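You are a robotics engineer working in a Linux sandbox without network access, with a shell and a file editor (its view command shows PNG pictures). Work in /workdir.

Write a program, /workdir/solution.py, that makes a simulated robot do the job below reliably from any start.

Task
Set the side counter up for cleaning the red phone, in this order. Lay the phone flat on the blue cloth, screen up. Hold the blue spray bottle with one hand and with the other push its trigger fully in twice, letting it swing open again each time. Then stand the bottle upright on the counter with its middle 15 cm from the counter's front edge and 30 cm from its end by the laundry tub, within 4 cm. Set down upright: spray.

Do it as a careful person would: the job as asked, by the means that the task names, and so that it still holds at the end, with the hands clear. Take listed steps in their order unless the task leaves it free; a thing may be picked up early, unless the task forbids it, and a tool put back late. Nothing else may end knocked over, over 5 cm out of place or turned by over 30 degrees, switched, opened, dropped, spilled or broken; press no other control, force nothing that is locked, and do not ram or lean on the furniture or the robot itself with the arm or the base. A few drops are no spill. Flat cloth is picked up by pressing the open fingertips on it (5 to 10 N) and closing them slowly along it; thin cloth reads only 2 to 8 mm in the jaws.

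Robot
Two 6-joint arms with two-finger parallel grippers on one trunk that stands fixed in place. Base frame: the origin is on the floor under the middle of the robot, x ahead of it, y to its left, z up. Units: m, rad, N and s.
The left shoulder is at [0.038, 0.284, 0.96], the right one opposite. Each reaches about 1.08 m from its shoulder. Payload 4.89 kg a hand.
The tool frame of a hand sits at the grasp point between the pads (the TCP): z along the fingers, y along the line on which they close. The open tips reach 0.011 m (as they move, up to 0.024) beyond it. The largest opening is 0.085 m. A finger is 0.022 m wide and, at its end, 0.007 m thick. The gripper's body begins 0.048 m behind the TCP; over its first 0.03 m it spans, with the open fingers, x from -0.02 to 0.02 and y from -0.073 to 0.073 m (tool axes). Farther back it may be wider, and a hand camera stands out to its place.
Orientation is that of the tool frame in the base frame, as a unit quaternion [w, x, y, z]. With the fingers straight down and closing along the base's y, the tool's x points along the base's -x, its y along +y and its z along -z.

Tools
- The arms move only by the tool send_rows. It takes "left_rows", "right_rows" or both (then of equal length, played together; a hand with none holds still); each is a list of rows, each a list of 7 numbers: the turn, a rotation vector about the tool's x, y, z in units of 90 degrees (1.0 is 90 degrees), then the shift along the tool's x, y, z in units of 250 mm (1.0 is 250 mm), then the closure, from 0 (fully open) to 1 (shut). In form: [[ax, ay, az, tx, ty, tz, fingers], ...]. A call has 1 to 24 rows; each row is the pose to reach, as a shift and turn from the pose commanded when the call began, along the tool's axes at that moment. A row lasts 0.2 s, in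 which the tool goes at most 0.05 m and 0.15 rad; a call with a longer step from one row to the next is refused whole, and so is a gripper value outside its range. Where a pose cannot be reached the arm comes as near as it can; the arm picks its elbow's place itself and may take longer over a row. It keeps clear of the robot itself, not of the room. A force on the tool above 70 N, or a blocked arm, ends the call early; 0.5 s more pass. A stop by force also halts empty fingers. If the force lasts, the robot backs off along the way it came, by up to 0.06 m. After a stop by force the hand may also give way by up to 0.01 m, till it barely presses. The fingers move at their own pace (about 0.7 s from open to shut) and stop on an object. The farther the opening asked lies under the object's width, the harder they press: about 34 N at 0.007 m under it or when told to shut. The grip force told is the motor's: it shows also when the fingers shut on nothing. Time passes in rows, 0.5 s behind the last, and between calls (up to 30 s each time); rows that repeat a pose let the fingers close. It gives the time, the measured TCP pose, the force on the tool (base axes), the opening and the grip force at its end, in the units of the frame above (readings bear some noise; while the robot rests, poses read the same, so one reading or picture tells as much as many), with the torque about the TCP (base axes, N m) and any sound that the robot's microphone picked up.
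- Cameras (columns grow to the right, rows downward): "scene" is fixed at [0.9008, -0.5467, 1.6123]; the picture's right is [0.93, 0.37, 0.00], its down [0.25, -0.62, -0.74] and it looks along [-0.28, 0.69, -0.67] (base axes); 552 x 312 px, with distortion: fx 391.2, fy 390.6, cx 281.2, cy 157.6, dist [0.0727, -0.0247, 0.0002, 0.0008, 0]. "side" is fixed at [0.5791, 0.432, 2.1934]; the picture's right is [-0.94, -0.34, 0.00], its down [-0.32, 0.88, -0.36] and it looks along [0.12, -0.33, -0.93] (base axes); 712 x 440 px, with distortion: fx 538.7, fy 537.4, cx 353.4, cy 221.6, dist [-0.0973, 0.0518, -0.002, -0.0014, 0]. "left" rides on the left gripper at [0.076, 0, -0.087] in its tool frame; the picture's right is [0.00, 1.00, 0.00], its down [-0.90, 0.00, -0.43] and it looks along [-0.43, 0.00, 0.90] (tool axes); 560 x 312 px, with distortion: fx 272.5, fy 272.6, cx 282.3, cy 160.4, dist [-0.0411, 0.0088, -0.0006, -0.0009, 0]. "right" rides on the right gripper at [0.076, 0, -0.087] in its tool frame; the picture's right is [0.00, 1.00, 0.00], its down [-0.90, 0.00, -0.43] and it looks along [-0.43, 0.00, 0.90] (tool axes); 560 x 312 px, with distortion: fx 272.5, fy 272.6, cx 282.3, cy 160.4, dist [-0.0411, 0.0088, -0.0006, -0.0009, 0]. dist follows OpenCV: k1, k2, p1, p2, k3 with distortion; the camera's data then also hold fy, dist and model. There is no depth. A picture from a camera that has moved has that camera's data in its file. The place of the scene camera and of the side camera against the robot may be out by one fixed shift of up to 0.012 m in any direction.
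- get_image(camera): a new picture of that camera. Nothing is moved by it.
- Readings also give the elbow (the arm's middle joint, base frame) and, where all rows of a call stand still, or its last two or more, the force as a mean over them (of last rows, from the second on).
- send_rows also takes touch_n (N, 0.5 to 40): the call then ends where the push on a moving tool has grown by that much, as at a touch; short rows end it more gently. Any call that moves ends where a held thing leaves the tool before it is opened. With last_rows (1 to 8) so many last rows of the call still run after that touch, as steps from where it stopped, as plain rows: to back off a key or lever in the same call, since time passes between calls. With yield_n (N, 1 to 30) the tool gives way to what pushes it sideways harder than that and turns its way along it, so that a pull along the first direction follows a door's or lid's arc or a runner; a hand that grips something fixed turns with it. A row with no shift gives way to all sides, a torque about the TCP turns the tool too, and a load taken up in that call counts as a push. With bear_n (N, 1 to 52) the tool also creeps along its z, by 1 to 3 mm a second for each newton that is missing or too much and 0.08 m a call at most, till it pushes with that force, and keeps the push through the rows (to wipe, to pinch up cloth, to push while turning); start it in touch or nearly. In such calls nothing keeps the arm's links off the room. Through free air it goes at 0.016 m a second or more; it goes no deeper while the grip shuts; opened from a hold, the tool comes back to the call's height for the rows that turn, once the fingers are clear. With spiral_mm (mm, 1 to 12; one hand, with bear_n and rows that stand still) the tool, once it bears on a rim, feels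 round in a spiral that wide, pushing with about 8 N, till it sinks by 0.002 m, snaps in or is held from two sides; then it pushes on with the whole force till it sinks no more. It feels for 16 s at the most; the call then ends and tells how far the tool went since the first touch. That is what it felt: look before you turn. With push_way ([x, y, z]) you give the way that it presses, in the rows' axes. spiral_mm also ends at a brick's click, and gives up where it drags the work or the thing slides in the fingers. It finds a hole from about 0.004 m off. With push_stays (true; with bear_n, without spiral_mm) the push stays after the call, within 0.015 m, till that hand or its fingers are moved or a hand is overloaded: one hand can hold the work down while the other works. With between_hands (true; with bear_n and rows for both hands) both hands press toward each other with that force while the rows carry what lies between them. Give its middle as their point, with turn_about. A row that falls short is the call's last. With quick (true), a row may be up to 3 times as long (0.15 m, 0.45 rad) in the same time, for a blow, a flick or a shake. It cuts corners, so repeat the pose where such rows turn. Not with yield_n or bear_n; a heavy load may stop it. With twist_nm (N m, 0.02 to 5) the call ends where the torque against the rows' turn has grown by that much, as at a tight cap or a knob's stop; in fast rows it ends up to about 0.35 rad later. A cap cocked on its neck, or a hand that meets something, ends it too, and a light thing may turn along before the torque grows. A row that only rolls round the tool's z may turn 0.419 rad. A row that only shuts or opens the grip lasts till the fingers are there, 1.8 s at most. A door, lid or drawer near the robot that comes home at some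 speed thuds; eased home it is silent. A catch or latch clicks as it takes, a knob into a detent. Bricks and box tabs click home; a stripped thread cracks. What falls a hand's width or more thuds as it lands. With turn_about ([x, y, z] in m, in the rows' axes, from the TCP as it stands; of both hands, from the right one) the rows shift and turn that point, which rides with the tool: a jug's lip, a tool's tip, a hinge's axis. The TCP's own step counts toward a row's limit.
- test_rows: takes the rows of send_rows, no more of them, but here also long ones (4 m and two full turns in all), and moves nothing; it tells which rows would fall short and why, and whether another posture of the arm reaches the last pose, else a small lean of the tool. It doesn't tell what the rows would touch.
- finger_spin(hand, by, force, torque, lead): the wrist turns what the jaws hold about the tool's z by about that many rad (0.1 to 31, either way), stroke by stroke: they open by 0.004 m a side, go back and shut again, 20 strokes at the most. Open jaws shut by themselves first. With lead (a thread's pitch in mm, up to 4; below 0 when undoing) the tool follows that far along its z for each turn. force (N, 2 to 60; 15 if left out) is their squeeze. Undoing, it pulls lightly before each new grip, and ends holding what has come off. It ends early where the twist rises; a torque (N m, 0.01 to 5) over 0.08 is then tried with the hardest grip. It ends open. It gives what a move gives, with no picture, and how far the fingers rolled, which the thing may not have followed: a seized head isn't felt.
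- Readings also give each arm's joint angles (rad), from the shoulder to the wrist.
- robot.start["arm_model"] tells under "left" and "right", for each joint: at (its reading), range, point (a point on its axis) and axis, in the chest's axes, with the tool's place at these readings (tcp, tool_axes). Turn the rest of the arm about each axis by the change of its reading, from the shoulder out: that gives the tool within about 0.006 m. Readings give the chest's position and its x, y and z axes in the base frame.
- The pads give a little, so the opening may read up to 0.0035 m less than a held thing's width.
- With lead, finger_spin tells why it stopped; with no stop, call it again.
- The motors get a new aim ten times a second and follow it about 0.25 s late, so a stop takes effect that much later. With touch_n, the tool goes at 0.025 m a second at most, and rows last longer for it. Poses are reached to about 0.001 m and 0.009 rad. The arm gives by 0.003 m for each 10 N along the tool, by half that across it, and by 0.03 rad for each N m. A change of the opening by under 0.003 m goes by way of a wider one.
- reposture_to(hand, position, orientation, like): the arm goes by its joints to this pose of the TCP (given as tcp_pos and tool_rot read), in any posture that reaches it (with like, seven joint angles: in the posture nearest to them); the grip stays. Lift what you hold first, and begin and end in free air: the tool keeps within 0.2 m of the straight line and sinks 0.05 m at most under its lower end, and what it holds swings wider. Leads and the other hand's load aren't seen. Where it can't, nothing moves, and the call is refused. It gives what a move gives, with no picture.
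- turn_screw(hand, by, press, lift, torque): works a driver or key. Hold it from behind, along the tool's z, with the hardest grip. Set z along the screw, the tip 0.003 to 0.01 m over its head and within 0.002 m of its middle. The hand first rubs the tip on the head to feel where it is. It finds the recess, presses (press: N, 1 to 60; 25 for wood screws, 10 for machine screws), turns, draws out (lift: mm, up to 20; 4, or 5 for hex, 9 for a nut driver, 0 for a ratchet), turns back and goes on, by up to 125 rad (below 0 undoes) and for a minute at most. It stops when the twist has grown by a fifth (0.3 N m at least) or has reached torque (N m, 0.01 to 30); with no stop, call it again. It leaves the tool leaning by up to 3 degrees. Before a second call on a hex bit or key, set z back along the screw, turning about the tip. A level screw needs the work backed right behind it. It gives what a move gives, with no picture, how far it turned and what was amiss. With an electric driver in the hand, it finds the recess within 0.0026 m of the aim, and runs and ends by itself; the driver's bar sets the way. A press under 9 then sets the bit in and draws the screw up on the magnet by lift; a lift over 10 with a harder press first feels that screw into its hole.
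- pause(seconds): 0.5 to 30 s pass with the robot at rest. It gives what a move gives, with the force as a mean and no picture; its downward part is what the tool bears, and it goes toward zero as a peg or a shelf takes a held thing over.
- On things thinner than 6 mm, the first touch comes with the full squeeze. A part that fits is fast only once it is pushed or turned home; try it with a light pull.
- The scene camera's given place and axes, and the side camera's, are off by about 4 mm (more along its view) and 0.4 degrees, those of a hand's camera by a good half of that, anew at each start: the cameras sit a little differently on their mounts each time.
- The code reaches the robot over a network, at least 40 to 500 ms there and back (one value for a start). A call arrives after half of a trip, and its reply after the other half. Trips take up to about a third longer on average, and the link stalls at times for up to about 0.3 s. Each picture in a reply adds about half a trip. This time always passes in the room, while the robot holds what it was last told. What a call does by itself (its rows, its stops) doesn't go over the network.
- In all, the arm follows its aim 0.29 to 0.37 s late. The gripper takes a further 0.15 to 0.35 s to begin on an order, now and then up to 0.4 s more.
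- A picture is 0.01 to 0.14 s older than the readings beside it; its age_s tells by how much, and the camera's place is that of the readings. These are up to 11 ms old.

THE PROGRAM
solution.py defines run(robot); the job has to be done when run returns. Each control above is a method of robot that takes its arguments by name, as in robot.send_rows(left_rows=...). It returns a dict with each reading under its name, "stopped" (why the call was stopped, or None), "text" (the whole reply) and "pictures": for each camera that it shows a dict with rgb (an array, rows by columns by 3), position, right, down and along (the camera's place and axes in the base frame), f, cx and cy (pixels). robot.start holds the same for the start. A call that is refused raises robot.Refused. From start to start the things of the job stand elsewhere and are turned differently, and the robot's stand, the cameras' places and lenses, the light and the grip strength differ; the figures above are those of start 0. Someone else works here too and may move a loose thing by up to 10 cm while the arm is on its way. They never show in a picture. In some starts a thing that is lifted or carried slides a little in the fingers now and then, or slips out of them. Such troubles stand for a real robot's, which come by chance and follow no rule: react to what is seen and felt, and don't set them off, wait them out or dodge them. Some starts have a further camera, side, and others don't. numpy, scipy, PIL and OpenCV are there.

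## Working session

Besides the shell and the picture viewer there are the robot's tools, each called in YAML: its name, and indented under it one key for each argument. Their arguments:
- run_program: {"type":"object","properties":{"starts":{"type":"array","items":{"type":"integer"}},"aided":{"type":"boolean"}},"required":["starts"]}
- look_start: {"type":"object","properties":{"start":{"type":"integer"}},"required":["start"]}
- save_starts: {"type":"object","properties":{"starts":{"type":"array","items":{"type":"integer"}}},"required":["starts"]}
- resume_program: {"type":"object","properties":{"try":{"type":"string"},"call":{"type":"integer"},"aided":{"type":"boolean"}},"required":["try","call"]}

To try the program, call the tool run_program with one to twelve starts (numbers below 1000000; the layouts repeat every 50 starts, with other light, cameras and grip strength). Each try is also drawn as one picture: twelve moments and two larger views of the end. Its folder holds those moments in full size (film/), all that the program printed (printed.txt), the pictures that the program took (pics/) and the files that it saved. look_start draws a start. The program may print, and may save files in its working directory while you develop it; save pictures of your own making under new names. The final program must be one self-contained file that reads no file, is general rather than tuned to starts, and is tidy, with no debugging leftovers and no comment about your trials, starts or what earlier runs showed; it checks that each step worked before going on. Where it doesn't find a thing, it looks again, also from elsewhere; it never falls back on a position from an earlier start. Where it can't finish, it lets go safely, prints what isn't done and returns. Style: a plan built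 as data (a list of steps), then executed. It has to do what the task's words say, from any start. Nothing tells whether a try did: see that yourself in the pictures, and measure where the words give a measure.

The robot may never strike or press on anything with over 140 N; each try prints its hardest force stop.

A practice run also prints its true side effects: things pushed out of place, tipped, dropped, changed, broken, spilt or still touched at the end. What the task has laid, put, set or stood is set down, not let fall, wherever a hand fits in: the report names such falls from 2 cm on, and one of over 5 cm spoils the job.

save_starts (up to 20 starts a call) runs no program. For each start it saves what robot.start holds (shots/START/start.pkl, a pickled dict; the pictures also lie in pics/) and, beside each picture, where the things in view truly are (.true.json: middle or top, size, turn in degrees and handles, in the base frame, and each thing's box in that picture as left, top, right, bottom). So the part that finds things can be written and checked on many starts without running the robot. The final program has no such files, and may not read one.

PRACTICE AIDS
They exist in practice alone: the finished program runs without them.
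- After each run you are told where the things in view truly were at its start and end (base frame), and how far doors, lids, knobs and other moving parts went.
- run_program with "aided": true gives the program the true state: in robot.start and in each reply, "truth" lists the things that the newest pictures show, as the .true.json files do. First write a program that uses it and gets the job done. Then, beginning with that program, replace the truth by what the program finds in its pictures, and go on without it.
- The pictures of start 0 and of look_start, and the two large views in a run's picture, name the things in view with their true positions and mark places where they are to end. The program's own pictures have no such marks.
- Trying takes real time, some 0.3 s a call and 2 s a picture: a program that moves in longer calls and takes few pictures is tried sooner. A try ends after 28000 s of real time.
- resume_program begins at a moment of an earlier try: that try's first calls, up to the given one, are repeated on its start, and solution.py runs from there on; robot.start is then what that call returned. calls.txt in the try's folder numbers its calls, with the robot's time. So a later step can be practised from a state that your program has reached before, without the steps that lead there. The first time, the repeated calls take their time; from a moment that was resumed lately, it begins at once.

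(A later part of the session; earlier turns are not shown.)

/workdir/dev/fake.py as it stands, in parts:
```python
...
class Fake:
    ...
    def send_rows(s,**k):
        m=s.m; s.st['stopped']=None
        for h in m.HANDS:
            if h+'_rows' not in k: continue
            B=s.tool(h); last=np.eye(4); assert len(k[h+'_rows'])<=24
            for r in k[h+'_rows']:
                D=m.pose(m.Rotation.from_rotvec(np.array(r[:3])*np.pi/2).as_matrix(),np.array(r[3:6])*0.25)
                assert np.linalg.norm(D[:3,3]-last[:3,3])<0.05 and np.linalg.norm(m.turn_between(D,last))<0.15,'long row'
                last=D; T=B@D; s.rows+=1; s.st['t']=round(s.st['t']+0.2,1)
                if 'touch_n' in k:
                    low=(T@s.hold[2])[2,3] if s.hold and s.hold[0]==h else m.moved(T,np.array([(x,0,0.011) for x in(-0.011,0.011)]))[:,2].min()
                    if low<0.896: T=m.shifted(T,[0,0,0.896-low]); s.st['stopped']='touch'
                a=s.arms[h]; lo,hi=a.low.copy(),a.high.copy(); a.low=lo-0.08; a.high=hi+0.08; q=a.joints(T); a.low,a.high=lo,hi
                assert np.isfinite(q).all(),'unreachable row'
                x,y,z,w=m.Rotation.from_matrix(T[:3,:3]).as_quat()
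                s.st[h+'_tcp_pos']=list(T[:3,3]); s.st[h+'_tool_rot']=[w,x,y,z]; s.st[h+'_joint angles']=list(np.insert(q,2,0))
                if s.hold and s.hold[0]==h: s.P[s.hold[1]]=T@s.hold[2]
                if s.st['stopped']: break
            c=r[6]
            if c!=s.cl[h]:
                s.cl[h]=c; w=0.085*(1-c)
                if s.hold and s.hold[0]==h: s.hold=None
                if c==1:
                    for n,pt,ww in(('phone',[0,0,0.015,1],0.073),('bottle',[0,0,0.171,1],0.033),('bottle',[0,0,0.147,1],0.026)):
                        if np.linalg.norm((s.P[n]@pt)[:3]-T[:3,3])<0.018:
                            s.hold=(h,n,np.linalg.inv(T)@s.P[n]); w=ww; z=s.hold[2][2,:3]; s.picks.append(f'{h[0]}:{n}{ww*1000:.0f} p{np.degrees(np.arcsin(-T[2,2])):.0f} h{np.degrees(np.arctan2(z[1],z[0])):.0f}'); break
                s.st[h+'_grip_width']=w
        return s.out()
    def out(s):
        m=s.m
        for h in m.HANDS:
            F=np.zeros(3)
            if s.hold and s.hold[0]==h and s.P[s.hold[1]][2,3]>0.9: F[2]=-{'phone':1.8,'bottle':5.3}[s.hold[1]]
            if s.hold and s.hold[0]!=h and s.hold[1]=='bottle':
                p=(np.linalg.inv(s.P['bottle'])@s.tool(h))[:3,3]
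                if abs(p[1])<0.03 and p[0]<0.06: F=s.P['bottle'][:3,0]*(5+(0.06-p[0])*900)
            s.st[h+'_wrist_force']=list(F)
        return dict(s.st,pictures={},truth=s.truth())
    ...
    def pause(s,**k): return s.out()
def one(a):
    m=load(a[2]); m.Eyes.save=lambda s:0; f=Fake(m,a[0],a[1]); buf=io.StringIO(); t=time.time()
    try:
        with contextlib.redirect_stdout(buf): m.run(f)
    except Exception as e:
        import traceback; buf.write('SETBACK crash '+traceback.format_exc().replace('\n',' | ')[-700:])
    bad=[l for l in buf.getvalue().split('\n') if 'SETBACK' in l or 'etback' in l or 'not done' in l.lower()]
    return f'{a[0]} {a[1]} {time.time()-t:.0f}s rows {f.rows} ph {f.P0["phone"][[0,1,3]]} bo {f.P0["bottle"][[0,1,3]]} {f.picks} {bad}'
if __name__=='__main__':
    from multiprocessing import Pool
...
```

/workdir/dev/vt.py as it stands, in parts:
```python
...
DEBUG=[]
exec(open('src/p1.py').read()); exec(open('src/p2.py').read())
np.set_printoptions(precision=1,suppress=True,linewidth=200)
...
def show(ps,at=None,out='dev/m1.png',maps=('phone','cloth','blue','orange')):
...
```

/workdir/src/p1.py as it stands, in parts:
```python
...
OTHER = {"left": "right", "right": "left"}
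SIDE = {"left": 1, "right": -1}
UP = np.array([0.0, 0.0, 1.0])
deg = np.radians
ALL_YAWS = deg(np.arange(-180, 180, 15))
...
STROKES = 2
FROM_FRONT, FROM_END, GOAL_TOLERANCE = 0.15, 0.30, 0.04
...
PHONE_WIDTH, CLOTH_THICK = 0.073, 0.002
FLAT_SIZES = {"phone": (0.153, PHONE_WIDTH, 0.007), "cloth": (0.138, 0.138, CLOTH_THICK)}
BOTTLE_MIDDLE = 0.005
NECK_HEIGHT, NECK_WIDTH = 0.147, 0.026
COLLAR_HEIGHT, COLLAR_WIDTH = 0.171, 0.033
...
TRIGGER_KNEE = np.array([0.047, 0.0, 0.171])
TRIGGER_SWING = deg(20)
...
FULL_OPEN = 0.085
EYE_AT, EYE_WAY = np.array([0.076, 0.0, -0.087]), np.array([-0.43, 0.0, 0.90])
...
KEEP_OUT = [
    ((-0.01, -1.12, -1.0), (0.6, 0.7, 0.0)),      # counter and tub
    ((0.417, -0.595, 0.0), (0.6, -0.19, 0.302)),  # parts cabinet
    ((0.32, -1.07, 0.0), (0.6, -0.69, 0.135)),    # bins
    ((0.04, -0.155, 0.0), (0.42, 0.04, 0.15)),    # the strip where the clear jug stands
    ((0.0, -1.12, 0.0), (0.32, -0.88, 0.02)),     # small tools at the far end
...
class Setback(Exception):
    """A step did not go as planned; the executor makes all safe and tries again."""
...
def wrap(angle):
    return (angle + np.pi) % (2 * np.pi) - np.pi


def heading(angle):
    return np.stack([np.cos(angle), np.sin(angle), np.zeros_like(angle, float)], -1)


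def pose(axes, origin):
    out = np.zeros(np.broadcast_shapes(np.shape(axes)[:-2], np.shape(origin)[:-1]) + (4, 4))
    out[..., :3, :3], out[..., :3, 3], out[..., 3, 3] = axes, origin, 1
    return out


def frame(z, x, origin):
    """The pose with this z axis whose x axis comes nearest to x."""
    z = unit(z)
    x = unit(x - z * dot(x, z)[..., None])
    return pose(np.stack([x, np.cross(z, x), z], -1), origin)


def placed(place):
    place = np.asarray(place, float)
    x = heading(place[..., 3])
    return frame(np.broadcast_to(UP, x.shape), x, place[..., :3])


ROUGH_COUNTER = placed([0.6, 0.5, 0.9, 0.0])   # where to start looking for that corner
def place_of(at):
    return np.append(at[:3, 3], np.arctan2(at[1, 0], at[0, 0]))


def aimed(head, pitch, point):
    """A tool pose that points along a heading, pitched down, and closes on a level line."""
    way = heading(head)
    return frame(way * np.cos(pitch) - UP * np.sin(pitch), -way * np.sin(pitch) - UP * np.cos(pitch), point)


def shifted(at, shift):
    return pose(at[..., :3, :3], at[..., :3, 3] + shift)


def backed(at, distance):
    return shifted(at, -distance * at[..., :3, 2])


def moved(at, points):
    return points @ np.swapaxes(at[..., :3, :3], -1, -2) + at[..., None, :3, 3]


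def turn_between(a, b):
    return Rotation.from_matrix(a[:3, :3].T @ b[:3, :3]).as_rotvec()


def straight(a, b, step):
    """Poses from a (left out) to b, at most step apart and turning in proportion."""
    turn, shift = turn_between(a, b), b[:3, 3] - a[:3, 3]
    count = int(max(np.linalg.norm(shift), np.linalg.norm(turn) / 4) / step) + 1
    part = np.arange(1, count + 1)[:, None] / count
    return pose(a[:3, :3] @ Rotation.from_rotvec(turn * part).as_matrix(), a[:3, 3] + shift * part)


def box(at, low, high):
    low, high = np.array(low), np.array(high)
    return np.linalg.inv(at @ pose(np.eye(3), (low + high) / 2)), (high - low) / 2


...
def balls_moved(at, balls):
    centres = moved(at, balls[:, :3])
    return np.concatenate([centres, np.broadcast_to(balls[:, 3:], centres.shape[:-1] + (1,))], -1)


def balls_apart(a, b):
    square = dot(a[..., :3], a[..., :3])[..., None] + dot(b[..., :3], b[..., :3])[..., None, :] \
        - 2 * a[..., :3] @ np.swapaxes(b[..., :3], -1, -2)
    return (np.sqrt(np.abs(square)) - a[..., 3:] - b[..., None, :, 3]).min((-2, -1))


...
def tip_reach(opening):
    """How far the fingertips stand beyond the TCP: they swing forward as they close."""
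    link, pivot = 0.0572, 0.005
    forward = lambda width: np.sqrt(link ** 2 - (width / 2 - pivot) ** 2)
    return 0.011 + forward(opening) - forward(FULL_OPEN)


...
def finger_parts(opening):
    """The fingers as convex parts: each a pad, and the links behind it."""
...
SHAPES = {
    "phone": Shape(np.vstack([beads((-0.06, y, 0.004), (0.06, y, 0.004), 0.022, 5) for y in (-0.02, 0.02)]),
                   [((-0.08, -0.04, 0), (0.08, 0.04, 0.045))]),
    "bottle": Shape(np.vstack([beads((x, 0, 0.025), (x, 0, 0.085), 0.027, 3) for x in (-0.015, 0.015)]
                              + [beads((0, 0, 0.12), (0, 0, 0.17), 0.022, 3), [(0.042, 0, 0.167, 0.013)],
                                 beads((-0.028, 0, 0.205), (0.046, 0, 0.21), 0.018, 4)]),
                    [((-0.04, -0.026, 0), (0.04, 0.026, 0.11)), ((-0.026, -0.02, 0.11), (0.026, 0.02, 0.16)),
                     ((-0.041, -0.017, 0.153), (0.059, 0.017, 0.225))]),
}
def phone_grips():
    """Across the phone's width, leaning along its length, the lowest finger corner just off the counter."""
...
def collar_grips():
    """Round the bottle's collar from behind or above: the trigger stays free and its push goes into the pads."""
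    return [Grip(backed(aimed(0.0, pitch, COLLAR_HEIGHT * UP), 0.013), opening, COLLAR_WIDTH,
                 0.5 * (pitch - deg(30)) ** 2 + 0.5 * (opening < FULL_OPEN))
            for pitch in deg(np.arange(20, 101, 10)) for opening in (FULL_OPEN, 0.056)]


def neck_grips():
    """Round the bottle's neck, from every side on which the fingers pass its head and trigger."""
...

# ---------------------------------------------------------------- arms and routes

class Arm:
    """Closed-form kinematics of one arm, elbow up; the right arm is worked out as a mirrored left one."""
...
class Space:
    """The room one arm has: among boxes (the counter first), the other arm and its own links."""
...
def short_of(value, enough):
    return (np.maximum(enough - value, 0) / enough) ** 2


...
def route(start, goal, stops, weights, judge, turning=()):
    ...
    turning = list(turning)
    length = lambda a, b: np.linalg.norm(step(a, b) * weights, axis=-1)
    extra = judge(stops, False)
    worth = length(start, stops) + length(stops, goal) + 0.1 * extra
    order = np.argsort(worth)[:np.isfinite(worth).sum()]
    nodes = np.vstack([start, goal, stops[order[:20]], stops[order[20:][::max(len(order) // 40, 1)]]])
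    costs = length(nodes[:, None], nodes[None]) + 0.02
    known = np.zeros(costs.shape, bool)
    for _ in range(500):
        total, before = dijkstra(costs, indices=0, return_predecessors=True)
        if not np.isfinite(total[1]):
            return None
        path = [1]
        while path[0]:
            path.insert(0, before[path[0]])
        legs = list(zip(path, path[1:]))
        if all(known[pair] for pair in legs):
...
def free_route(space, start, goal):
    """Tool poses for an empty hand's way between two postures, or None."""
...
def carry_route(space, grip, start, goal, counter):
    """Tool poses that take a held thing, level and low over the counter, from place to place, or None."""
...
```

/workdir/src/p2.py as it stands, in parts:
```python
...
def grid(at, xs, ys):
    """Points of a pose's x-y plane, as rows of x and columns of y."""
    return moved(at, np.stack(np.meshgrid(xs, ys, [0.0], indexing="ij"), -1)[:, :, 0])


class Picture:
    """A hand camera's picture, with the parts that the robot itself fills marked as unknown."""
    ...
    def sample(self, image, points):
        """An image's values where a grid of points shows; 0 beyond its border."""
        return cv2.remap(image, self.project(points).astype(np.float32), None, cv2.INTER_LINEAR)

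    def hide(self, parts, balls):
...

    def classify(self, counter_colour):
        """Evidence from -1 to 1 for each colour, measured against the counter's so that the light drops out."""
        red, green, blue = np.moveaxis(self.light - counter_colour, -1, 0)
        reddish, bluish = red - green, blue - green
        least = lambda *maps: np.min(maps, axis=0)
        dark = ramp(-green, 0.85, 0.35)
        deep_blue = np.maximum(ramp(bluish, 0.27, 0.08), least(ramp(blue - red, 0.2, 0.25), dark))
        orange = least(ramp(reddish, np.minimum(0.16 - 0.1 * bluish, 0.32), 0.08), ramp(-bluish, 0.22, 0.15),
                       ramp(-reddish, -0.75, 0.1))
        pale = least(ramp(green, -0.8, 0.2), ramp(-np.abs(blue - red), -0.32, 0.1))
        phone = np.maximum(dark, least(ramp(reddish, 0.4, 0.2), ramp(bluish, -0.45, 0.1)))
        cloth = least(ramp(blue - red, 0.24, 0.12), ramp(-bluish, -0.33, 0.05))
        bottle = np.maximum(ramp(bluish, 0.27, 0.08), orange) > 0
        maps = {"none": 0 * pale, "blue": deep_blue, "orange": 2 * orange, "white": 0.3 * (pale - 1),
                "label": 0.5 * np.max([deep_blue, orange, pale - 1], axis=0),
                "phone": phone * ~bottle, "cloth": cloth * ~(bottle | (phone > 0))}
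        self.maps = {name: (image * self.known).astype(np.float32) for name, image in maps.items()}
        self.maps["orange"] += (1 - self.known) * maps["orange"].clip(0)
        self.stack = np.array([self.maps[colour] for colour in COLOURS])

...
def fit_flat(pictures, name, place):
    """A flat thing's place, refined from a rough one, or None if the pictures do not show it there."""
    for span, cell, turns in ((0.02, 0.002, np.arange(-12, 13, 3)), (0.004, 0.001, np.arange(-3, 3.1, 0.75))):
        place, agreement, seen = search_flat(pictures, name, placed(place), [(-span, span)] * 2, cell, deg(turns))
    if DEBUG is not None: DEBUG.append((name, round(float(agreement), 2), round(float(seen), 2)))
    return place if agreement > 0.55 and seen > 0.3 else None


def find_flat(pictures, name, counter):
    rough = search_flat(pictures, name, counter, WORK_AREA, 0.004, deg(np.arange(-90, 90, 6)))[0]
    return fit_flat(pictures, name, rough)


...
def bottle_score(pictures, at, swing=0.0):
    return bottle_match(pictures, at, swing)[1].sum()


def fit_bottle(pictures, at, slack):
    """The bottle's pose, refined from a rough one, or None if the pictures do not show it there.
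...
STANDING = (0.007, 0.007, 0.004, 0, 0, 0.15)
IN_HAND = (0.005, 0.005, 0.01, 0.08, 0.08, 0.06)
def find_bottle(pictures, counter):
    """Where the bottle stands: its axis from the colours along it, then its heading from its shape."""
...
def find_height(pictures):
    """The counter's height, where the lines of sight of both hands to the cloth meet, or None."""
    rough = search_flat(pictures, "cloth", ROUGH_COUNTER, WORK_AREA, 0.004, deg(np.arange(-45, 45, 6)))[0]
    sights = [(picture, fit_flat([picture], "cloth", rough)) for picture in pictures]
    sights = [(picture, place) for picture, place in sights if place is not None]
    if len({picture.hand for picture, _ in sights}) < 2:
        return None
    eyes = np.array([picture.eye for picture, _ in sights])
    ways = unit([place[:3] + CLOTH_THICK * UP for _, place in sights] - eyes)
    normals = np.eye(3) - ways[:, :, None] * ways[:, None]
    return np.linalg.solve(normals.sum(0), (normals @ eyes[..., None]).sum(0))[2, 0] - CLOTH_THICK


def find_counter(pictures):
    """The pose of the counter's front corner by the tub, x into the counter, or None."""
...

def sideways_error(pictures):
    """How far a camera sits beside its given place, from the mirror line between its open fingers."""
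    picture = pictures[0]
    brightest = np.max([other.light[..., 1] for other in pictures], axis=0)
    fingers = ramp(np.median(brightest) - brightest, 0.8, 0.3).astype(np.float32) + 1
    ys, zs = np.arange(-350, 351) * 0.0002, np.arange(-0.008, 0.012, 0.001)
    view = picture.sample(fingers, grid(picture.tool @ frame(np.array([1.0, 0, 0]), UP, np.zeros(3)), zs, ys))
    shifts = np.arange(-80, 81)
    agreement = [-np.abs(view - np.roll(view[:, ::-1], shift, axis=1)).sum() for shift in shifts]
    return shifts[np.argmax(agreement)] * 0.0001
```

```bash
cd /workdir && cp src/p3.py dev/old/p3_v1.py && cat > src/p3.py <<'E'


# ---------------------------------------------------------------- moving and looking

class Body:
    """The robot's readings and its elementary moves."""

    def __init__(self, robot):
        self.robot, self.now = robot, dict(robot.start)
        self.arms = {hand: Arm(robot.start, hand) for hand in HANDS}
        self.closure = {hand: 0.0 for hand in HANDS}

    def call(self, name, **arguments):
        try:
            reply = getattr(self.robot, name)(**arguments)
        except self.robot.Refused as refusal:
            raise Setback(f"{name} was refused: {refusal}") from refusal
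        self.now.update(reply)
        return reply

    def tool(self, hand):
        w, x, y, z = self.now[hand + "_tool_rot"]
        return pose(Rotation.from_quat([x, y, z, w]).as_matrix(), self.now[hand + "_tcp_pos"])

    def joints(self, hand):
        return np.delete(self.now[hand + "_joint angles"], 2)

    def width(self, hand):
        return self.now[hand + "_grip_width"]

    def balls(self, hand):
        return self.arms[hand].balls(self.joints(hand), self.width(hand))

    def force(self, hand, seconds=1.0):
        return np.array(self.call("pause", seconds=seconds)[hand + "_wrist_force"])

    def send(self, hand, poses, **guards):
        """Play poses as rows; gives the reason for an early stop, if any."""
        for first in range(0, len(poses), 24):
            steps = np.linalg.inv(self.tool(hand)) @ np.asarray(poses[first:first + 24])
            turns = Rotation.from_matrix(steps[:, :3, :3]).as_rotvec() / (np.pi / 2)
            rows = np.column_stack([turns, steps[:, :3, 3] / 0.25, np.full(len(steps), self.closure[hand])])
            stopped = self.call("send_rows", **{hand + "_rows": rows.tolist()}, **guards)["stopped"]
            if stopped:
                return stopped
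        return None

    def follow(self, hand, poses, step, **guards):
        """Go along close-set poses, about step a row."""
        rows, last = [], self.tool(hand)
        for here, ahead in zip(poses, poses[1:]):
            if np.linalg.norm(ahead[:3, 3] - last[:3, 3]) > step \
                    or np.linalg.norm(turn_between(last, ahead)) > min(5 * step, 0.12):
                rows.append(here)
                last = here
        stopped = self.send(hand, rows + [poses[-1]], **guards)
        if stopped:
            raise Setback(stopped)
        if np.linalg.norm(self.tool(hand)[:3, 3] - poses[-1][:3, 3]) > 0.015:
            raise Setback(f"the {hand} hand fell short")

    def slide(self, hand, to, step=0.015):
        """Go straight to a pose, and close in on it if the arm has not quite got there."""
        self.follow(hand, straight(self.tool(hand), to, step / 4), step)
        if np.linalg.norm(self.tool(hand)[:3, 3] - to[:3, 3]) > 0.0015:
            self.follow(hand, straight(self.tool(hand), to, 0.001), 0.003)

    def feel(self, hand, to, newtons):
        """Creep toward a pose until something pushes back; tells whether it did."""
        return bool(self.send(hand, straight(self.tool(hand), to, 0.002), touch_n=newtons))

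    def fingers(self, hand, opening):
        self.closure[hand] = float(1 - opening / FULL_OPEN)
        self.call("send_rows", **{hand + "_rows": [[0, 0, 0, 0, 0, 0, self.closure[hand]]]})


class Eyes:
    """The two hand cameras."""

    def __init__(self, body):
        self.body, self.settings = body, {}

    def look(self, hand):
        body = self.body
        picture = Picture(body.call("get_image", camera=hand)["pictures"][hand], hand, body.tool(hand))
        picture.hide([moved(picture.tool, part) for part in finger_parts(body.width(hand))], body.balls(OTHER[hand]))
        if hand in self.settings:
            picture.adjust(*self.settings[hand])
        return picture

    def calibrate(self, pictures):
        """Learn each camera's colour cast and seat from its first pictures of the counter."""
        for hand in set(HANDS) - set(self.settings):
            own = [picture for picture in pictures if picture.hand == hand]
            self.settings[hand] = counter_colour(own), sideways_error(own)
            for picture in own:
                picture.adjust(*self.settings[hand])


def looking(eye, target):
    """The tool pose that puts its camera at eye, looking at target, upside down as on a hand pointing down."""
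    return frame(target - eye, np.array([-1.0, 0, -0.5]), eye) \
        @ np.linalg.inv(frame(EYE_WAY, np.array([1.0, 0, 0]), EYE_AT))


# ---------------------------------------------------------------- the job

# Where the left hand's camera looks from and to (mirrored for the right).  A free hand waits at WAITING.
WAITING = ((0.40, 0.40, 1.42), (0.85, 0.12, 0.9))
TOURS = [[((0.48, 0.32, 1.36), (0.72, 0.30, 0.9)), ((0.52, 0.20, 1.42), (0.88, 0.08, 0.9)), WAITING],
         [((0.55, 0.42, 1.40), (0.80, 0.25, 0.9)), ((0.44, 0.17, 1.36), (0.80, 0.12, 0.9)), WAITING]]

LOOKS_FROM = {"phone": (0.08, 0.045, 0.015), "bottle": (0.12, 0.085, 0.055, 0.025, 0.0)}   # back from the grip
LIFT = np.array([0.0, 0.0, 0.03, 0.0])
BOTTLE_WEIGHT = 5.3
TRIGGER_TOUCHED, TRIGGER_HOME, TRIGGER_LEAST_TRAVEL = 3.0, 14.0, 0.008

Hold = namedtuple("Hold", "hand name grip")


class Job:
    def __init__(self, robot):
        self.body = Body(robot)
        self.eyes = Eyes(self.body)
        self.counter = None       # pose of its front corner by the tub, x into the counter
        self.places = {}          # where the things were last seen
        self.surveyed = False     # whether all were seen since the last change
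        self.failed_tours = 0
        self.hold = None          # a hand that is at a thing, with its grip
        self.holding = False      # whether its fingers are shut on it
        self.unloaded = None      # that hand's force reading without the thing
        self.set_in_place = set()
        self.strokes = 0

    # ---- room to move

    def space(self, hand, opening, without=None, load=None, other=None):
        """The room for one arm, with the other one as it stands unless its balls are given."""
        if self.counter is None:
            blocks = [box(ROUGH_COUNTER, (0, -2, -1), (1, 1, 0.25))]
        else:
            blocks = [box(self.counter, *corners) for corners in KEEP_OUT]
        for name, shape in SHAPES.items():
            if name in self.places and name != without:
                blocks += [box(placed(self.places[name]), *corners) for corners in shape.blocks]
        other = self.body.balls(OTHER[hand]) if other is None else other
        return Space(self.body.arms[hand], blocks, other, opening, load)

    @staticmethod
    def viewpoint(hand, sight=WAITING):
        return looking(*np.array(sight) * (1, SIDE[hand], 1))

    def waiting(self, hand):
        arm = self.body.arms[hand]
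        return arm.balls(arm.joints(self.viewpoint(hand)), FULL_OPEN)

    def travel(self, hand, to):
        """Take an empty hand to a pose, clear of everything."""
        here = self.body.tool(hand)
        if np.linalg.norm(here[:3, 3] - to[:3, 3]) < 0.005 and np.linalg.norm(turn_between(here, to)) < 0.02:
            return
        goal = self.body.arms[hand].joints(to)
        space = self.space(hand, self.body.width(hand))
        way = free_route(space, self.body.joints(hand), goal) if np.isfinite(goal).all() else None
        if way is None:
            raise Setback(f"no clear way for the {hand} hand")
        self.body.follow(hand, way, 0.04)

    def retire(self, hand):
        self.travel(hand, self.viewpoint(hand))
        if self.body.closure[hand]:
            self.body.fingers(hand, FULL_OPEN)

    def on_counter(self, inward, along, yaws):
        """Places on the counter, so far from its front edge and from its end by the tub."""
        spots = [(self.counter @ (x, -y, 0, 1))[:3] for x, y in product(inward, along)]
        return np.array([(*spot, place_of(self.counter)[3] + yaw) for spot, yaw in product(spots, yaws)])

    # ---- choosing grips and ways

    def plan_carry(self, hold, start, ends, with_way=True):
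        """The best of the ends (places, extra costs) to carry a thing to: (cost, place, way), or None."""
        hand, name, grip = hold
        places, extra = ends(hand)
        other = self.waiting(OTHER[hand])
        loaded = self.space(hand, grip.width, name, balls_moved(np.linalg.inv(grip.pose), SHAPES[name].balls), other)
        empty = self.space(hand, grip.opening, name, other=other)
        down = placed(places) @ grip.pose
        costs = extra + np.linalg.norm(places[:, :2] - start[:2], axis=1) + 0.2 * np.abs(wrap(places[:, 3] - start[3]))
        for share, space, at in ((1, loaded, down), (0.3, empty, down), (0.3, loaded, shifted(down, LIFT[:3])),
                                 (0.3, empty, backed(down, LOOKS_FROM[name][0]))):
            some = np.isfinite(costs)
            costs[some] += share * space.cost(at[some], True)
        for index in np.argsort(costs)[:np.isfinite(costs).sum()][:9:4]:
            way = carry_route(loaded, grip.pose, start + LIFT, places[index] + LIFT, self.counter) if with_way else ()
            if way is not None:
                return costs[index], places[index], way
        return None

    def pick_cost(self, hold, places):
        hand, name, grip = hold
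        space = self.space(hand, grip.opening, name, other=self.waiting(OTHER[hand]))
        at = placed(places) @ grip.pose
        return grip.cost + space.cost(at, True) \
            + 0.3 * (space.cost(shifted(at, LIFT[:3]), True) + space.cost(backed(at, LOOKS_FROM[name][0])))

    def choose(self, name, grips, legs, limit=np.inf):
        """The best hand and grip to take a thing with and carry it to each of the legs' ends, or None."""
        def total(hold, with_way):
            start = self.places[name]
            cost = float(self.pick_cost(hold, start))
            for ends in legs:
                plan = self.plan_carry(hold, start, ends, with_way) if cost < limit else None
                if plan is None:
                    return np.inf
                cost, start = cost + plan[0], plan[1]
            return cost

        holds = [Hold(hand, name, grip) for hand, grip in product(HANDS, grips)]
        costs = np.array([total(hold, False) for hold in holds])
        for index in np.argsort(costs)[:4]:
            if costs[index] < limit and total(holds[index], True) < limit:
                trace("CHOSE", name, holds[index].hand, round(costs[index], 2))
                return holds[index]
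        return None

    # ---- where things go

    def cloth_ends(self, _):
        cloth = self.places["cloth"]
        places = np.array([(*cloth[:2], self.counter[2, 3] + CLOTH_THICK, cloth[3] + yaw) for yaw in ALL_YAWS])
        return places, np.zeros(len(places))

    def pump_ends(self, hand):
        """Over the middle of the counter, the nozzle pointing ahead and across toward the other hand."""
        places = self.on_counter((0.12, 0.16, 0.2), (0.38, 0.42, 0.46), -SIDE[hand] * deg(np.arange(25, 76, 10)))
        return places, self.push_costs(OTHER[hand], placed(places + LIFT), np.zeros((1, 4))).min(-1)

    def goal_ends(self, _):
        places = self.on_counter([FROM_FRONT], [FROM_END], ALL_YAWS)
        places[:, :3] -= BOTTLE_MIDDLE * heading(places[:, 3])
        return places, np.zeros(len(places))

    def staging_ends(self, lane=None):
        """Places from which the bottle is easily taken by its collar, clear of the cloth and of a lane of balls."""
        places = self.on_counter((0.1, 0.16, 0.22, 0.3), (0.22, 0.38, 0.45, 0.52, 0.6), ALL_YAWS)
        places = places[np.linalg.norm(places[:, :2] - self.places["cloth"][:2], axis=1) > 0.15]
        costs = np.min([self.pick_cost(Hold(hand, "bottle", grip), places)
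                        + 0.4 * np.abs(wrap(places[:, 3] + SIDE[hand] * deg(50)))
                        for hand in HANDS for grip in collar_grips()[:10:2]], axis=0)
        if lane is not None:
            gaps = np.array([balls_apart(balls, lane) for balls in balls_moved(placed(places), SHAPES["bottle"].balls)])
            costs = np.where(gaps > 0.03, costs.clip(0, 8) + 6 * short_of(gaps, 0.09), np.inf)
        return lambda _: (places, costs)

    def phone_lane(self):
        """The balls that the arm would sweep bringing the phone to the cloth, were the bottle not there."""
        bottle = self.places.pop("bottle")
        hold = self.choose("phone", phone_grips(), [self.cloth_ends])
        plan = hold and self.plan_carry(hold, self.places["phone"], self.cloth_ends)
        self.places["bottle"] = bottle
        if not plan:
            raise Setback("no way to bring the phone to the cloth")
        arm, grip = self.body.arms[hold.hand], hold.grip.pose
        way = np.vstack([placed([self.places["phone"], plan[1]]) @ grip, plan[2][::3]])
        return np.concatenate([arm.balls(arm.joints(way), FULL_OPEN),
                               balls_moved(way @ np.linalg.inv(grip), SHAPES["phone"].balls)], 1).reshape(-1, 4)

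    def push_costs(self, hand, bottle, other=None):
        """The cost of each way for shut fingers to come to the trigger of a bottle and push it."""
        space, ats = self.space(hand, 0.0, "bottle", other=other), bottle[..., None, :, :] @ trigger_touches(hand)
        ahead = bottle[..., None, :3, 0]
        return (space.cost(shifted(ats, -0.012 * ahead)) + space.cost(shifted(backed(ats, 0.1), 0.02 * ahead))) / 2

    # ---- looking

    def locate(self, pictures):
        """Note where the pictures show the things; gives the names of those that they do not show."""
        found = {"bottle": find_bottle(pictures, self.counter),
                 **{name: find_flat(pictures, name, self.counter) for name in FLAT_SIZES}}
        self.places.update({name: place for name, place in found.items() if place is not None})
        trace("FOUND", found)
        covered = ["cloth"] if "phone" in self.set_in_place else []
        return [name for name, place in found.items() if place is None and name not in covered]

    def look_closely(self, hand, name):
        """Fit a thing's place to a close picture; it is a setback if the thing is no longer there."""
        pictures, before = [self.eyes.look(hand)], self.places[name]
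        if name in FLAT_SIZES:
            place = fit_flat(pictures, name, before)
        else:
            at = fit_bottle(pictures, placed(before), STANDING)
            place = None if at is None else place_of(at)
        trace("CLOSE", name, place)
        if place is None or np.linalg.norm(place[:2] - before[:2]) > 0.02:
            raise Setback(f"the {name} is not where it was")
        self.places[name] = place

    def held_pose(self):
        return self.body.tool(self.hold.hand) @ np.linalg.inv(self.hold.grip.pose)

    def note_grip(self, at):
        """Take the held thing to be at this pose now."""
        grip = self.hold.grip._replace(pose=np.linalg.inv(at) @ self.body.tool(self.hold.hand))
        self.hold = self.hold._replace(grip=grip)

    def sight_held_bottle(self, hands):
        """Look how the bottle sits in the fingers; gives the pictures, or None if they do not show it."""
        pictures = [self.eyes.look(hand) for hand in hands]
        guesses = [shifted(self.held_pose(), -sunk * UP) for sunk in np.arange(0, 0.04, 0.005)]
        at = fit_bottle(pictures, max(guesses, key=lambda guess: bottle_score(pictures, guess)), IN_HAND)
        trace("SIGHT", at)
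        if at is None:
            return None
        self.note_grip(at)
        return pictures

    # ---- handling

    def take(self, hold):
        """Go in for a thing, looking at it on the way, grip it and lift it."""
        hand, name, grip = hold
        body = self.body
        self.retire(OTHER[hand])
        self.set_in_place.discard(name)
        target = lambda: placed(self.places[name]) @ grip.pose
        self.travel(hand, backed(target(), LOOKS_FROM[name][0]))
        if grip.opening < FULL_OPEN:
            body.fingers(hand, grip.opening)
        self.hold = hold
        self.look_closely(hand, name)
        for back in LOOKS_FROM[name][1:]:
            body.slide(hand, backed(target(), back))
            self.look_closely(hand, name)
        if name == "phone":
            self.straddle_phone(hand, target())
        else:
            body.slide(hand, target())
        self.unloaded = body.force(hand)
        body.fingers(hand, 0)
        self.holding = True
        self.note_grip(placed(self.places[name]))
        self.check_grip()
        body.slide(hand, shifted(body.tool(hand), LIFT[:3]), 0.008)
        self.check_load()

    def straddle_phone(self, hand, grip_at):
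        """Feel for the counter beside the phone, then draw back so that the closing tips just clear it."""
        body = self.body
        swing = tip_reach(PHONE_WIDTH) - tip_reach(FULL_OPEN)
        body.slide(hand, backed(grip_at, 0.008), 0.004)
        if not body.feel(hand, backed(grip_at, -swing - 0.015), 3):
            raise Setback("the counter was not felt beside the phone")
        touch = body.tool(hand)
        height = moved(touch, np.array([(x, 0, tip_reach(FULL_OPEN)) for x in (-0.011, 0.011)]))[:, 2].min()
        trace("TOUCH", height)
        body.slide(hand, backed(touch, swing + 0.0012), 0.003)
        if abs(height - self.counter[2, 3]) > 0.015:
            raise Setback("the fingers met something above the counter")
        self.places["phone"][2] = height
        self.look_closely(hand, "phone")
        if abs(moved(np.linalg.inv(placed(self.places["phone"])), touch[None, :3, 3])[0, 1]) > 0.006:
            raise Setback("the phone is not between the fingers")
        self.counter[2, 3] = height

    def check_grip(self):
        hand, name, grip = self.hold
        trace("GRIP", self.body.width(hand))
        if abs(self.body.width(hand) - grip.width) > 0.0035:
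            raise Setback(f"the {name} is not properly between the fingers")

    def check_load(self):
        """Make sure that the thing is in the fingers and, if heavy enough to tell, hangs free."""
        load = (self.unloaded - self.body.force(self.hold.hand))[2]
        trace("LOAD", load)
        self.check_grip()
        if self.hold.name == "bottle" and load < 0.4 * BOTTLE_WEIGHT:
            raise Setback("the hand does not bear the bottle's weight")

    def carry(self, ends):
        """Bring what is held over the best of the ends, a short stretch at a time, feeling for anything in the way."""
        hand, name, _ = self.hold
        plan = self.plan_carry(self.hold, place_of(self.held_pose()) - LIFT, ends)
        if plan is None:
            raise Setback(f"no clear way to carry the {name}")
        way = np.vstack([straight(self.body.tool(hand), plan[2][0], 0.004), plan[2]])
        for stretch in np.array_split(way, len(way) // 9 + 1):
            self.body.follow(hand, stretch, 0.012, touch_n=4)
            self.check_grip()
        self.check_load()
        self.places[name] = place_of(self.held_pose())

    def set_down(self):
        """Level what is held, lower it until the counter bears it, let go and draw back."""
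        hand, name, _ = self.hold
        body = self.body
        if name == "bottle":
            self.sight_held_bottle(HANDS)
        place = place_of(self.held_pose())
        body.slide(hand, placed(place) @ self.hold.grip.pose, 0.005)
        place[2] = self.counter[2, 3]
        borne = name == "bottle" and (self.unloaded - body.force(hand))[2] < 0.2 * BOTTLE_WEIGHT
        borne = borne or body.feel(hand, shifted(placed(place) @ self.hold.grip.pose, -0.012 * UP), 5)
        trace("DOWN", borne, self.held_pose()[2, 3] - place[2], body.now["stopped"])
        self.places[name] = place
        self.let_go()
        if not borne:
            raise Setback(f"the counter was not felt under the {name}")

    def let_go(self):
        hand, name, grip = self.hold
        self.body.fingers(hand, grip.opening)
        self.hold, self.holding, self.surveyed = None, False, False
        self.body.slide(hand, backed(self.body.tool(hand), LOOKS_FROM[name][0]))

    def bring(self, hold, ends):
        self.take(hold)
        self.carry(ends)

    def restand_bottle(self, ends):
        hold = self.choose("bottle", neck_grips() + collar_grips(), [ends])
        if hold is None:
            raise Setback("no way to take the bottle")
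        self.bring(hold, ends)
        self.set_down()

    def stroke(self, hand, inward):
        """Push the trigger in small steps until, after its travel, it is felt to stand against its stop."""
        body = self.body
        free, pushes, reaches = body.force(hand, 2), [], []
        while len(pushes) < 2 or np.mean(pushes[-2:]) < TRIGGER_HOME:
            if len(pushes) == 20 or body.send(hand, [shifted(body.tool(hand), 0.0025 * inward)]):
                raise Setback("the trigger's stop was not felt")
            pushes.append((free - body.force(hand, 0.6)) @ inward)
            reaches.append((body.tool(hand) - body.tool(OTHER[hand]))[:3, 3] @ inward)
            self.check_grip()
        trace("PUSH", np.round(pushes, 1), np.round(np.array(reaches) * 1000, 1))
        self.eyes.look(hand)
        if reaches[-1] - reaches[np.argmax(np.array(pushes) > TRIGGER_TOUCHED)] < TRIGGER_LEAST_TRAVEL:
            raise Setback("what the fingers pushed did not give way like the trigger")
        self.strokes += 1

    def check_trigger_open(self, hand):
        pictures = self.sight_held_bottle([hand])
        if pictures is None:
            raise Setback("the bottle is not seen in the hand")
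        scores = [bottle_score(pictures, self.held_pose(), swing) for swing in (0.0, TRIGGER_SWING)]
        trace("OPEN", scores)
        if scores[0] <= scores[1]:
            raise Setback("the trigger is not seen to stand open")

    def make_safe(self):
        """After a setback: put down whatever is still held, draw back and see what stands around the hand."""
        self.surveyed = False
        if self.hold is None:
            return
        self.body.call("pause", seconds=1.5)
        if self.holding and self.body.width(self.hold.hand) > 0.01:
            self.set_down()
        else:
            self.let_go()
        self.locate([self.eyes.look(hand) for hand in HANDS])

    # ---- the steps

    def survey(self):
        """Look the counter over with both hands, from other viewpoints after a tour that missed something."""
        tour = TOURS[self.failed_tours % len(TOURS)]
        if self.counter is not None and not self.failed_tours:
            tour = tour[1:]
        hands = sorted(HANDS, key=lambda hand: self.body.tool(hand)[2, 3])
        for hand in hands if self.counter is not None else ():
            self.retire(hand)
        pictures = []
        for sight, hand in product(tour, hands):
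            self.travel(hand, self.viewpoint(hand, sight))
            pictures.append(self.eyes.look(hand))
        self.eyes.calibrate(pictures)
        if self.counter is None:
            self.counter = find_counter(pictures)
        missing = ["counter"] if self.counter is None else self.locate(pictures)
        if missing:
            self.failed_tours += 1
            raise Setback("not seen: " + ", ".join(missing))
        self.surveyed, self.failed_tours = True, 0

    def lay_phone(self):
        hold = self.choose("phone", phone_grips(), [self.cloth_ends], limit=7)
        if hold is None:
            lane = self.phone_lane()
            if balls_apart(balls_moved(placed(self.places["bottle"]), SHAPES["bottle"].balls), lane) < 0.025:
                self.restand_bottle(self.staging_ends(lane))
                return
            hold = self.choose("phone", phone_grips(), [self.cloth_ends])
        if hold is None:
            raise Setback("no way to bring the phone to the cloth")
        self.bring(hold, self.cloth_ends)
        cloth = fit_flat([self.eyes.look(hand) for hand in HANDS], "cloth", self.places["cloth"])
        trace("CLOTH", cloth)
        if cloth is None:
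            raise Setback("the cloth is not seen under the phone")
        self.set_down()
        self.set_in_place.add("phone")

    def hold_bottle(self):
        """Take the bottle by its collar; where that cannot be reached, first stand it where it can."""
        hold = self.choose("bottle", collar_grips(), [self.pump_ends, self.goal_ends], limit=8)
        if hold is None:
            self.restand_bottle(self.staging_ends())
        else:
            self.bring(hold, self.pump_ends)

    def pump(self):
        body, hand = self.body, OTHER[self.hold.hand]
        costs = self.push_costs(hand, self.held_pose())
        if not np.isfinite(costs).any():
            raise Setback("no way to reach the trigger")
        touch = trigger_touches(hand)[costs.argmin()]
        before = lambda gap: self.held_pose() @ shifted(touch, (gap, 0, 0))
        body.fingers(hand, 0)
        self.travel(hand, backed(before(0.02), 0.1))
        try:
            self.check_trigger_open(hand)
            body.slide(hand, before(0.02))
            self.check_trigger_open(hand)
            while self.strokes < STROKES:
                self.check_load()
                clear = body.tool(hand)
                try:
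                    body.slide(hand, before(0.005), 0.004)
                    self.stroke(hand, -self.held_pose()[:3, 0])
                finally:
                    body.slide(hand, clear, 0.005)
                self.check_trigger_open(hand)
        finally:
            body.slide(hand, backed(body.tool(hand), max(0.1 - np.linalg.norm((body.tool(hand) - before(0.02))[:3, 3]), 0)))
            self.retire(hand)

    def stand_bottle(self):
        if self.holding:
            self.carry(self.goal_ends)
            self.set_down()
        else:
            self.restand_bottle(self.goal_ends)
        self.set_in_place.add("bottle")

    # ---- whether they are done

    def phone_is_laid(self):
        return "phone" in self.set_in_place \
            and np.linalg.norm(self.places["phone"][:2] - self.places["cloth"][:2]) < 0.025

    def is_pumped(self):
        return self.strokes >= STROKES

    def bottle_is_placed(self):
        if "bottle" not in self.set_in_place:
            return False
        middle = self.places["bottle"][:3] + BOTTLE_MIDDLE * heading(self.places["bottle"][3])
        return np.linalg.norm((middle - self.on_counter([FROM_FRONT], [FROM_END], [0])[0, :3])[:2]) < GOAL_TOLERANCE / 2


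# The first step that is not done is the next one to do, so the survey comes round again after each change.
Step = namedtuple("Step", "title do done")
PLAN = [
    Step("look the counter over, hands clear", Job.survey, lambda job: job.surveyed),
    Step("lay the phone on the cloth", Job.lay_phone, Job.phone_is_laid),
    Step("hold the bottle", Job.hold_bottle, lambda job: job.holding or job.is_pumped()),
    Step("push the trigger fully in twice", Job.pump, Job.is_pumped),
    Step("stand the bottle in its place", Job.stand_bottle, Job.bottle_is_placed),
]
MOST_STEPS, MOST_SETBACKS = 45, 14


def attempt(title, action, *arguments):
    """Run an action; a setback is printed and gives False."""
    try:
        action(*arguments)
    except Setback as setback:
        print(f"{title}: {setback}")
        return False
    return True


def run(robot):
    job, setbacks = Job(robot), 0
    for _ in range(MOST_STEPS):
        step = next((step for step in PLAN if not step.done(job)), None)
        if step is None:
            print("The job is done.")
            return
        trace("STEP", step.title)
        if not attempt(step.title, step.do, job):
            setbacks += 1
            attempt("make safe", job.make_safe)
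            if setbacks == MOST_SETBACKS:
                break
    attempt("make safe", job.make_safe)
    for hand in HANDS:
        attempt("draw back", job.retire, hand)
    print("Not done:", "; ".join(step.title for step in PLAN[1:] if not step.done(job)) or "the last look")
E
python3 - <<'E'
s=open('src/p1.py').read()
s=s.replace("NECK_HEIGHT, NECK_WIDTH = 0.147, 0.026","NECK_HEIGHT, NECK_WIDTH = 0.147, 0.028")
s=s.replace('''# ---------------------------------------------------------------- arms and routes
''','''def trigger_touches(hand):
    """Poses in the bottle's frame for shut fingers to lie sideways against the trigger, just under its knee."""
    return np.array([backed(aimed(np.pi + SIDE[hand] * deg(75), pitch,
                                  TRIGGER_KNEE + (0.0105, 0, -0.011 / np.cos(pitch))), 0.01)
                     for pitch in deg([20, 28, 36])])


# ---------------------------------------------------------------- arms and routes
''')
s=s.replace("for _ in range(500):","for _ in range(200):")
s=s.replace('''[((-0.04, -0.026, 0), (0.04, 0.026, 0.11)), ((-0.026, -0.02, 0.11), (0.026, 0.02, 0.16)),
                     ((-0.041, -0.017, 0.153), (0.059, 0.017, 0.225))]''','''[((-0.05, -0.034, 0), (0.05, 0.034, 0.11)), ((-0.034, -0.028, 0.11), (0.034, 0.028, 0.16)),
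                     ((-0.049, -0.025, 0.148), (0.067, 0.025, 0.232))]''')
open('src/p1.py','w').write(s)
s=open('src/p2.py').read()
s=s.replace('''    def classify(self, counter_colour):
        """Evidence from -1 to 1 for each colour, measured against the counter's so that the light drops out."""
        red, green, blue = np.moveaxis(self.light - counter_colour, -1, 0)''','''    def adjust(self, neutral, sideways):
        """Correct the camera's place, and map the evidence (-1 to 1) for each colour against a neutral one."""
        self.eye = self.eye + sideways * self.tool[:3, 1]
        red, green, blue = np.moveaxis(self.light - neutral, -1, 0)''')
s=s.replace('''def sideways_error(''','''def counter_colour(pictures):
    points = grid(ROUGH_COUNTER, np.arange(0.04, 0.25, 0.01), np.arange(-0.8, -0.2, 0.01))
    return np.median(np.vstack([picture.sample(picture.light, points)[picture.sample(picture.known, points) > 0.99]
                                for picture in pictures]), axis=0)


def sideways_error(''')
s=s.replace("[2, 0] - CLOTH_THICK\n","[2, 0]\n")
import re
s=re.sub(r'if DEBUG is not None: DEBUG.append\((.*)\)\n',r'trace("Q", \1)\n',s)
open('src/p2.py','w').write(s)
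E
cat > dev/tail.py <<'E'


# ---- development harness (not part of the final program)
import pickle as _pickle
np.set_printoptions(precision=4, suppress=True, linewidth=220)
_LOG, _JOB, _TRUTH = [], [], {}
def _tplace(n):
    try:
        if n == "phone":
            t = _TRUTH["red phone"]; return np.array([*t["centre"][:2], t["centre"][2] - 0.004, wrap(deg(t["yaw"] + 90)), t.get("tilt", 0)])
        if n == "cloth": return np.array(_TRUTH["screen cloth"]["centre"])
        t = _TRUTH["alcohol spray"]; yaw = wrap(deg(t["yaw"] + 180))
        return np.append(np.array(t["centre"]) - 0.0095 * heading(yaw) - 0.1122 * UP, [yaw, t.get("tilt", 0)])
    except KeyError: return None
def trace(*a):
    a = list(a)
    if a[0] == "SIGHT" and a[1] is not None: a = ["SIGHT", place_of(a[1]), "tilt", round(np.degrees(np.arccos(min(a[1][2, 2], 1))), 1), "| T", _tplace("bottle")]
    if a[0] == "CLOSE": a += ["| T", _tplace(a[1])]
    if a[0] == "FOUND": a = ["FOUND"] + [f"{n} {v} T {_tplace(n)};" for n, v in a[1].items()]
    with open("trace.txt", "a") as f: _print(_JOB[0].body.now["t"] if _JOB else "", f"#{len(_LOG) - 1}", *a, file=f)
_print = print
def print(*a):
    trace("PRINT", *a); _print(*[str(x)[:130] for x in a])
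_look, _init, _run = Eyes.look, Job.__init__, run
def _logged(self, hand):
    p = _look(self, hand); fresh = {t["name"]: t for t in self.body.now.get("truth", [])}; _TRUTH.update(fresh)
    import sys
    _LOG.append(dict(cam=hand, tag=sys._getframe(1).f_code.co_name, pic=p.data, truth=fresh, st={k: v for k, v in self.body.now.items() if k not in ("pictures", "truth", "text")}))
    if _LOG[-1]["tag"] == "stroke": trace("TRIGGER", fresh.get("alcohol spray trigger", {}).get("now"))
    return p
def _made(self, robot): _init(self, robot); _JOB.append(self)
Eyes.look, Job.__init__ = _logged, _made
def run(robot):
    try: _run(robot)
    finally: _pickle.dump(_LOG, open("log.pkl", "wb"))
E
cat > dev/build.sh <<'E'
#!/bin/bash
cd /workdir; cat src/p1.py src/p2.py src/p3.py dev/tail.py > solution.py
E
chmod +x dev/build.sh; dev/build.sh
python3 - <<'E'
s=open('dev/fake.py').read()
a=s.index("def one(a):")
s=s[:a]+'''def stub(m,f):
    """truth in place of vision"""
    notes=[]
    m.trace=lambda *a: notes.append(f'{a[1][0]}{a[2][0]}{a[3]}') if a[0]=='CHOSE' else None
    m.Eyes.look=lambda s,h:None; m.Eyes.calibrate=lambda s,p:None
    m.find_counter=lambda p:m.placed([0.6,0.51+f.dy,0.896,0])
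    def flat(n,near=None):
        if n=='cloth': return np.array([*f.T['screen cloth']['centre'][:2],0.896,0.0])
        return m.place_of(f.P['phone'])
    m.find_flat=lambda p,n,c:flat(n); m.fit_flat=lambda p,n,c:flat(n)
    m.find_bottle=lambda p,c:m.place_of(f.P['bottle']); m.fit_bottle=lambda p,a,s:f.P['bottle'].copy(); m.bottle_score=lambda p,a,s=0:-s
    return notes
def one(a):
    m=load(a[2]); f=Fake(m,a[0],a[1]); notes=stub(m,f); buf=io.StringIO(); t=time.time()
    try:
        with contextlib.redirect_stdout(buf): m._run(f)
    except Exception as e:
        import traceback; buf.write('crash '+traceback.format_exc().replace('\\n',' | ')[-700:])
    bad=list(dict.fromkeys(l for l in buf.getvalue().split('\\n') if l and 'is done' not in l))
    return f'{a[0]} {a[1]} {time.time()-t:.0f}s ph {f.P0["phone"][[0,1,3]].round(2)} bo {f.P0["bottle"][[0,1,3]].round(2)} {" ".join(f.picks)} | {" ".join(notes)} {bad or ""}'
'''+s[s.index("if __name__"):]
s=s.replace("('bottle',[0,0,0.147,1],0.026)","('bottle',[0,0,0.147,1],0.028)").replace("'phone',[0,0,0.015,1],0.073)","'phone',[0,0,0.015,1],0.073)").replace("if abs(p[1])<0.03 and p[0]<0.06: F=s.P['bottle'][:3,0]*(5+(0.06-p[0])*900)","if abs(p[1])<0.03 and p[0]<0.06: F=s.P['bottle'][:3,0]*(5+(0.06-p[0])*700)")
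s=s.replace("if low<0.896: T","if low<0.8955: T")
open('dev/fake.py','w').write(s)
E
export OMP_NUM_THREADS=1 OPENBLAS_NUM_THREADS=1; time python3 dev/fake.py saved 0 20
```

```text
0 None 68s ph [ 0.93  0.22 -1.22] bo [ 0.73 -0.05  0.35]  | pl1.34 pl1.34 pl1.34 pl1.34 pl1.34 pl1.34 pl1.34 pl1.34 pl1.34 pl1.34 pl1.34 pl1.34 pl1.34 pl1.34 ['lay the phone on the cloth: no way to take the bottle', 'Not done: lay the phone on the cloth; hold the bottle; push the trigger fully in twice; stand the bottle in its place']
1 None 6s ph [0.67 0.17 1.61] bo [0.89 0.08 0.82] r:phone73 p84 h-0 r:bottle33 p30 h-0 | pr0.4 br0.22 
2 None 6s ph [ 0.72  0.13 -1.48] bo [ 0.88  0.26 -0.24] l:phone73 p84 h-0 l:bottle33 p40 h-0 | pl0.35 bl0.3 
3 None 17s ph [ 0.82  0.19 -0.8 ] bo [ 0.73 -0.02 -1.99] l:bottle33 p30 h0 l:phone73 p78 h-0 l:bottle33 p30 h-0 | pl0.51 bl3.3 pl0.51 bl0.47 
4 None 8s ph [0.67 0.09 1.22] bo [0.92 0.07 2.23] r:phone73 p90 h0 r:bottle28 p18 h-60 r:bottle33 p30 h0 | pr0.23 br0.47 br0.32 
5 None 13s ph [0.89 0.12 3.14] bo [ 0.99  0.02 -1.57] l:phone73 p78 h180 l:bottle28 p12 h70 l:bottle33 p40 h0 | pl0.56 bl2.69 bl0.41 
6 None 7s ph [0.76 0.09 1.19] bo [0.88 0.03 0.8 ] l:phone73 p72 h-180 r:bottle33 p30 h0 | pl0.78 br0.25 
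7 None 11s ph [0.66 0.2  2.81] bo [0.9  0.03 1.82] l:phone73 p78 h180 r:bottle28 p18 h-45 r:bottle33 p30 h-0 | pl0.55 br0.34 br0.27 
8 None 6s ph [0.7  0.12 1.08] bo [ 0.83 -0.02  1.24] r:phone73 p84 h-0 r:bottle33 p40 h0 | pr0.32 br0.27 
9 None 5s ph [0.68 0.09 2.46] bo [0.94 0.06 0.44] r:phone73 p90 h180 r:bottle33 p30 h0 | pr0.28 br0.34 
10 None 6s ph [ 0.87  0.19 -0.91] bo [ 0.91  0.05 -0.47] l:phone73 p78 h-0 l:bottle33 p40 h0 | pl0.54 bl0.33 
11 None 5s ph [0.78 0.02 2.32] bo [ 0.93 -0.08 -0.58] r:phone73 p84 h180 l:bottle33 p30 h0 | pr0.38 bl0.38 
12 None 7s ph [ 0.72  0.11 -1.26] bo [ 0.84  0.04 -0.18] l:phone73 p78 h-0 l:bottle33 p30 h-0 | pl0.47 bl0.29 
13 None 14s ph [ 0.8   0.16 -0.96] bo [ 0.85 -0.06  2.01] l:phone73 p78 h-0 r:bottle28 p18 h-60 r:bottle33 p30 h-0 | pl0.59 br0.35 br0.26 
14 None 5s ph [0.69 0.21 2.41] bo [ 0.84  0.   -1.38] l:phone73 p84 h-180 l:bottle33 p50 h0 | pl0.38 bl0.43 
15 None 13s ph [0.68 0.15 1.96] bo [ 0.64 -0.04 -0.38] l:phone73 p48 h180 l:bottle33 p30 h0 | pl6.08 bl0.32 
16 None 5s ph [ 0.64  0.14 -1.22] bo [ 0.88  0.09 -0.84] r:phone73 p90 h180 l:bottle33 p50 h-0 | pr0.34 bl0.29 
17 None 232s ph [ 0.89  0.15 -0.21] bo [ 0.66  0.06 -1.69]  | pl0.53 pl0.53 pl0.53 pl0.53 pl0.53 pl0.53 pl0.53 pl0.53 pl0.53 pl0.53 pl0.53 pl0.53 pl0.53 pl0.53 ['lay the phone on the cloth: no way to take the bottle', 'Not done: lay the phone on the cloth; hold the bottle; push the trigger fully in twice; stand the bottle in its place']
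18 None 8s ph [ 0.73 -0.03  0.31] bo [ 0.94  0.01 -3.05] r:phone73 p90 h0 r:bottle28 p18 h180 l:bottle33 p60 h0 | pr0.2 br1.14 bl0.52 
19 None 10s ph [ 0.91 -0.02 -1.27] bo [ 0.9   0.21 -1.9 ] l:phone73 p66 h-0 r:bottle28 p18 h-180 l:bottle33 p50 h0 | pl3.65 br1.9 bl0.34 
real	5m32.963s
user	7m28.665s
sys	0m4.046s
```

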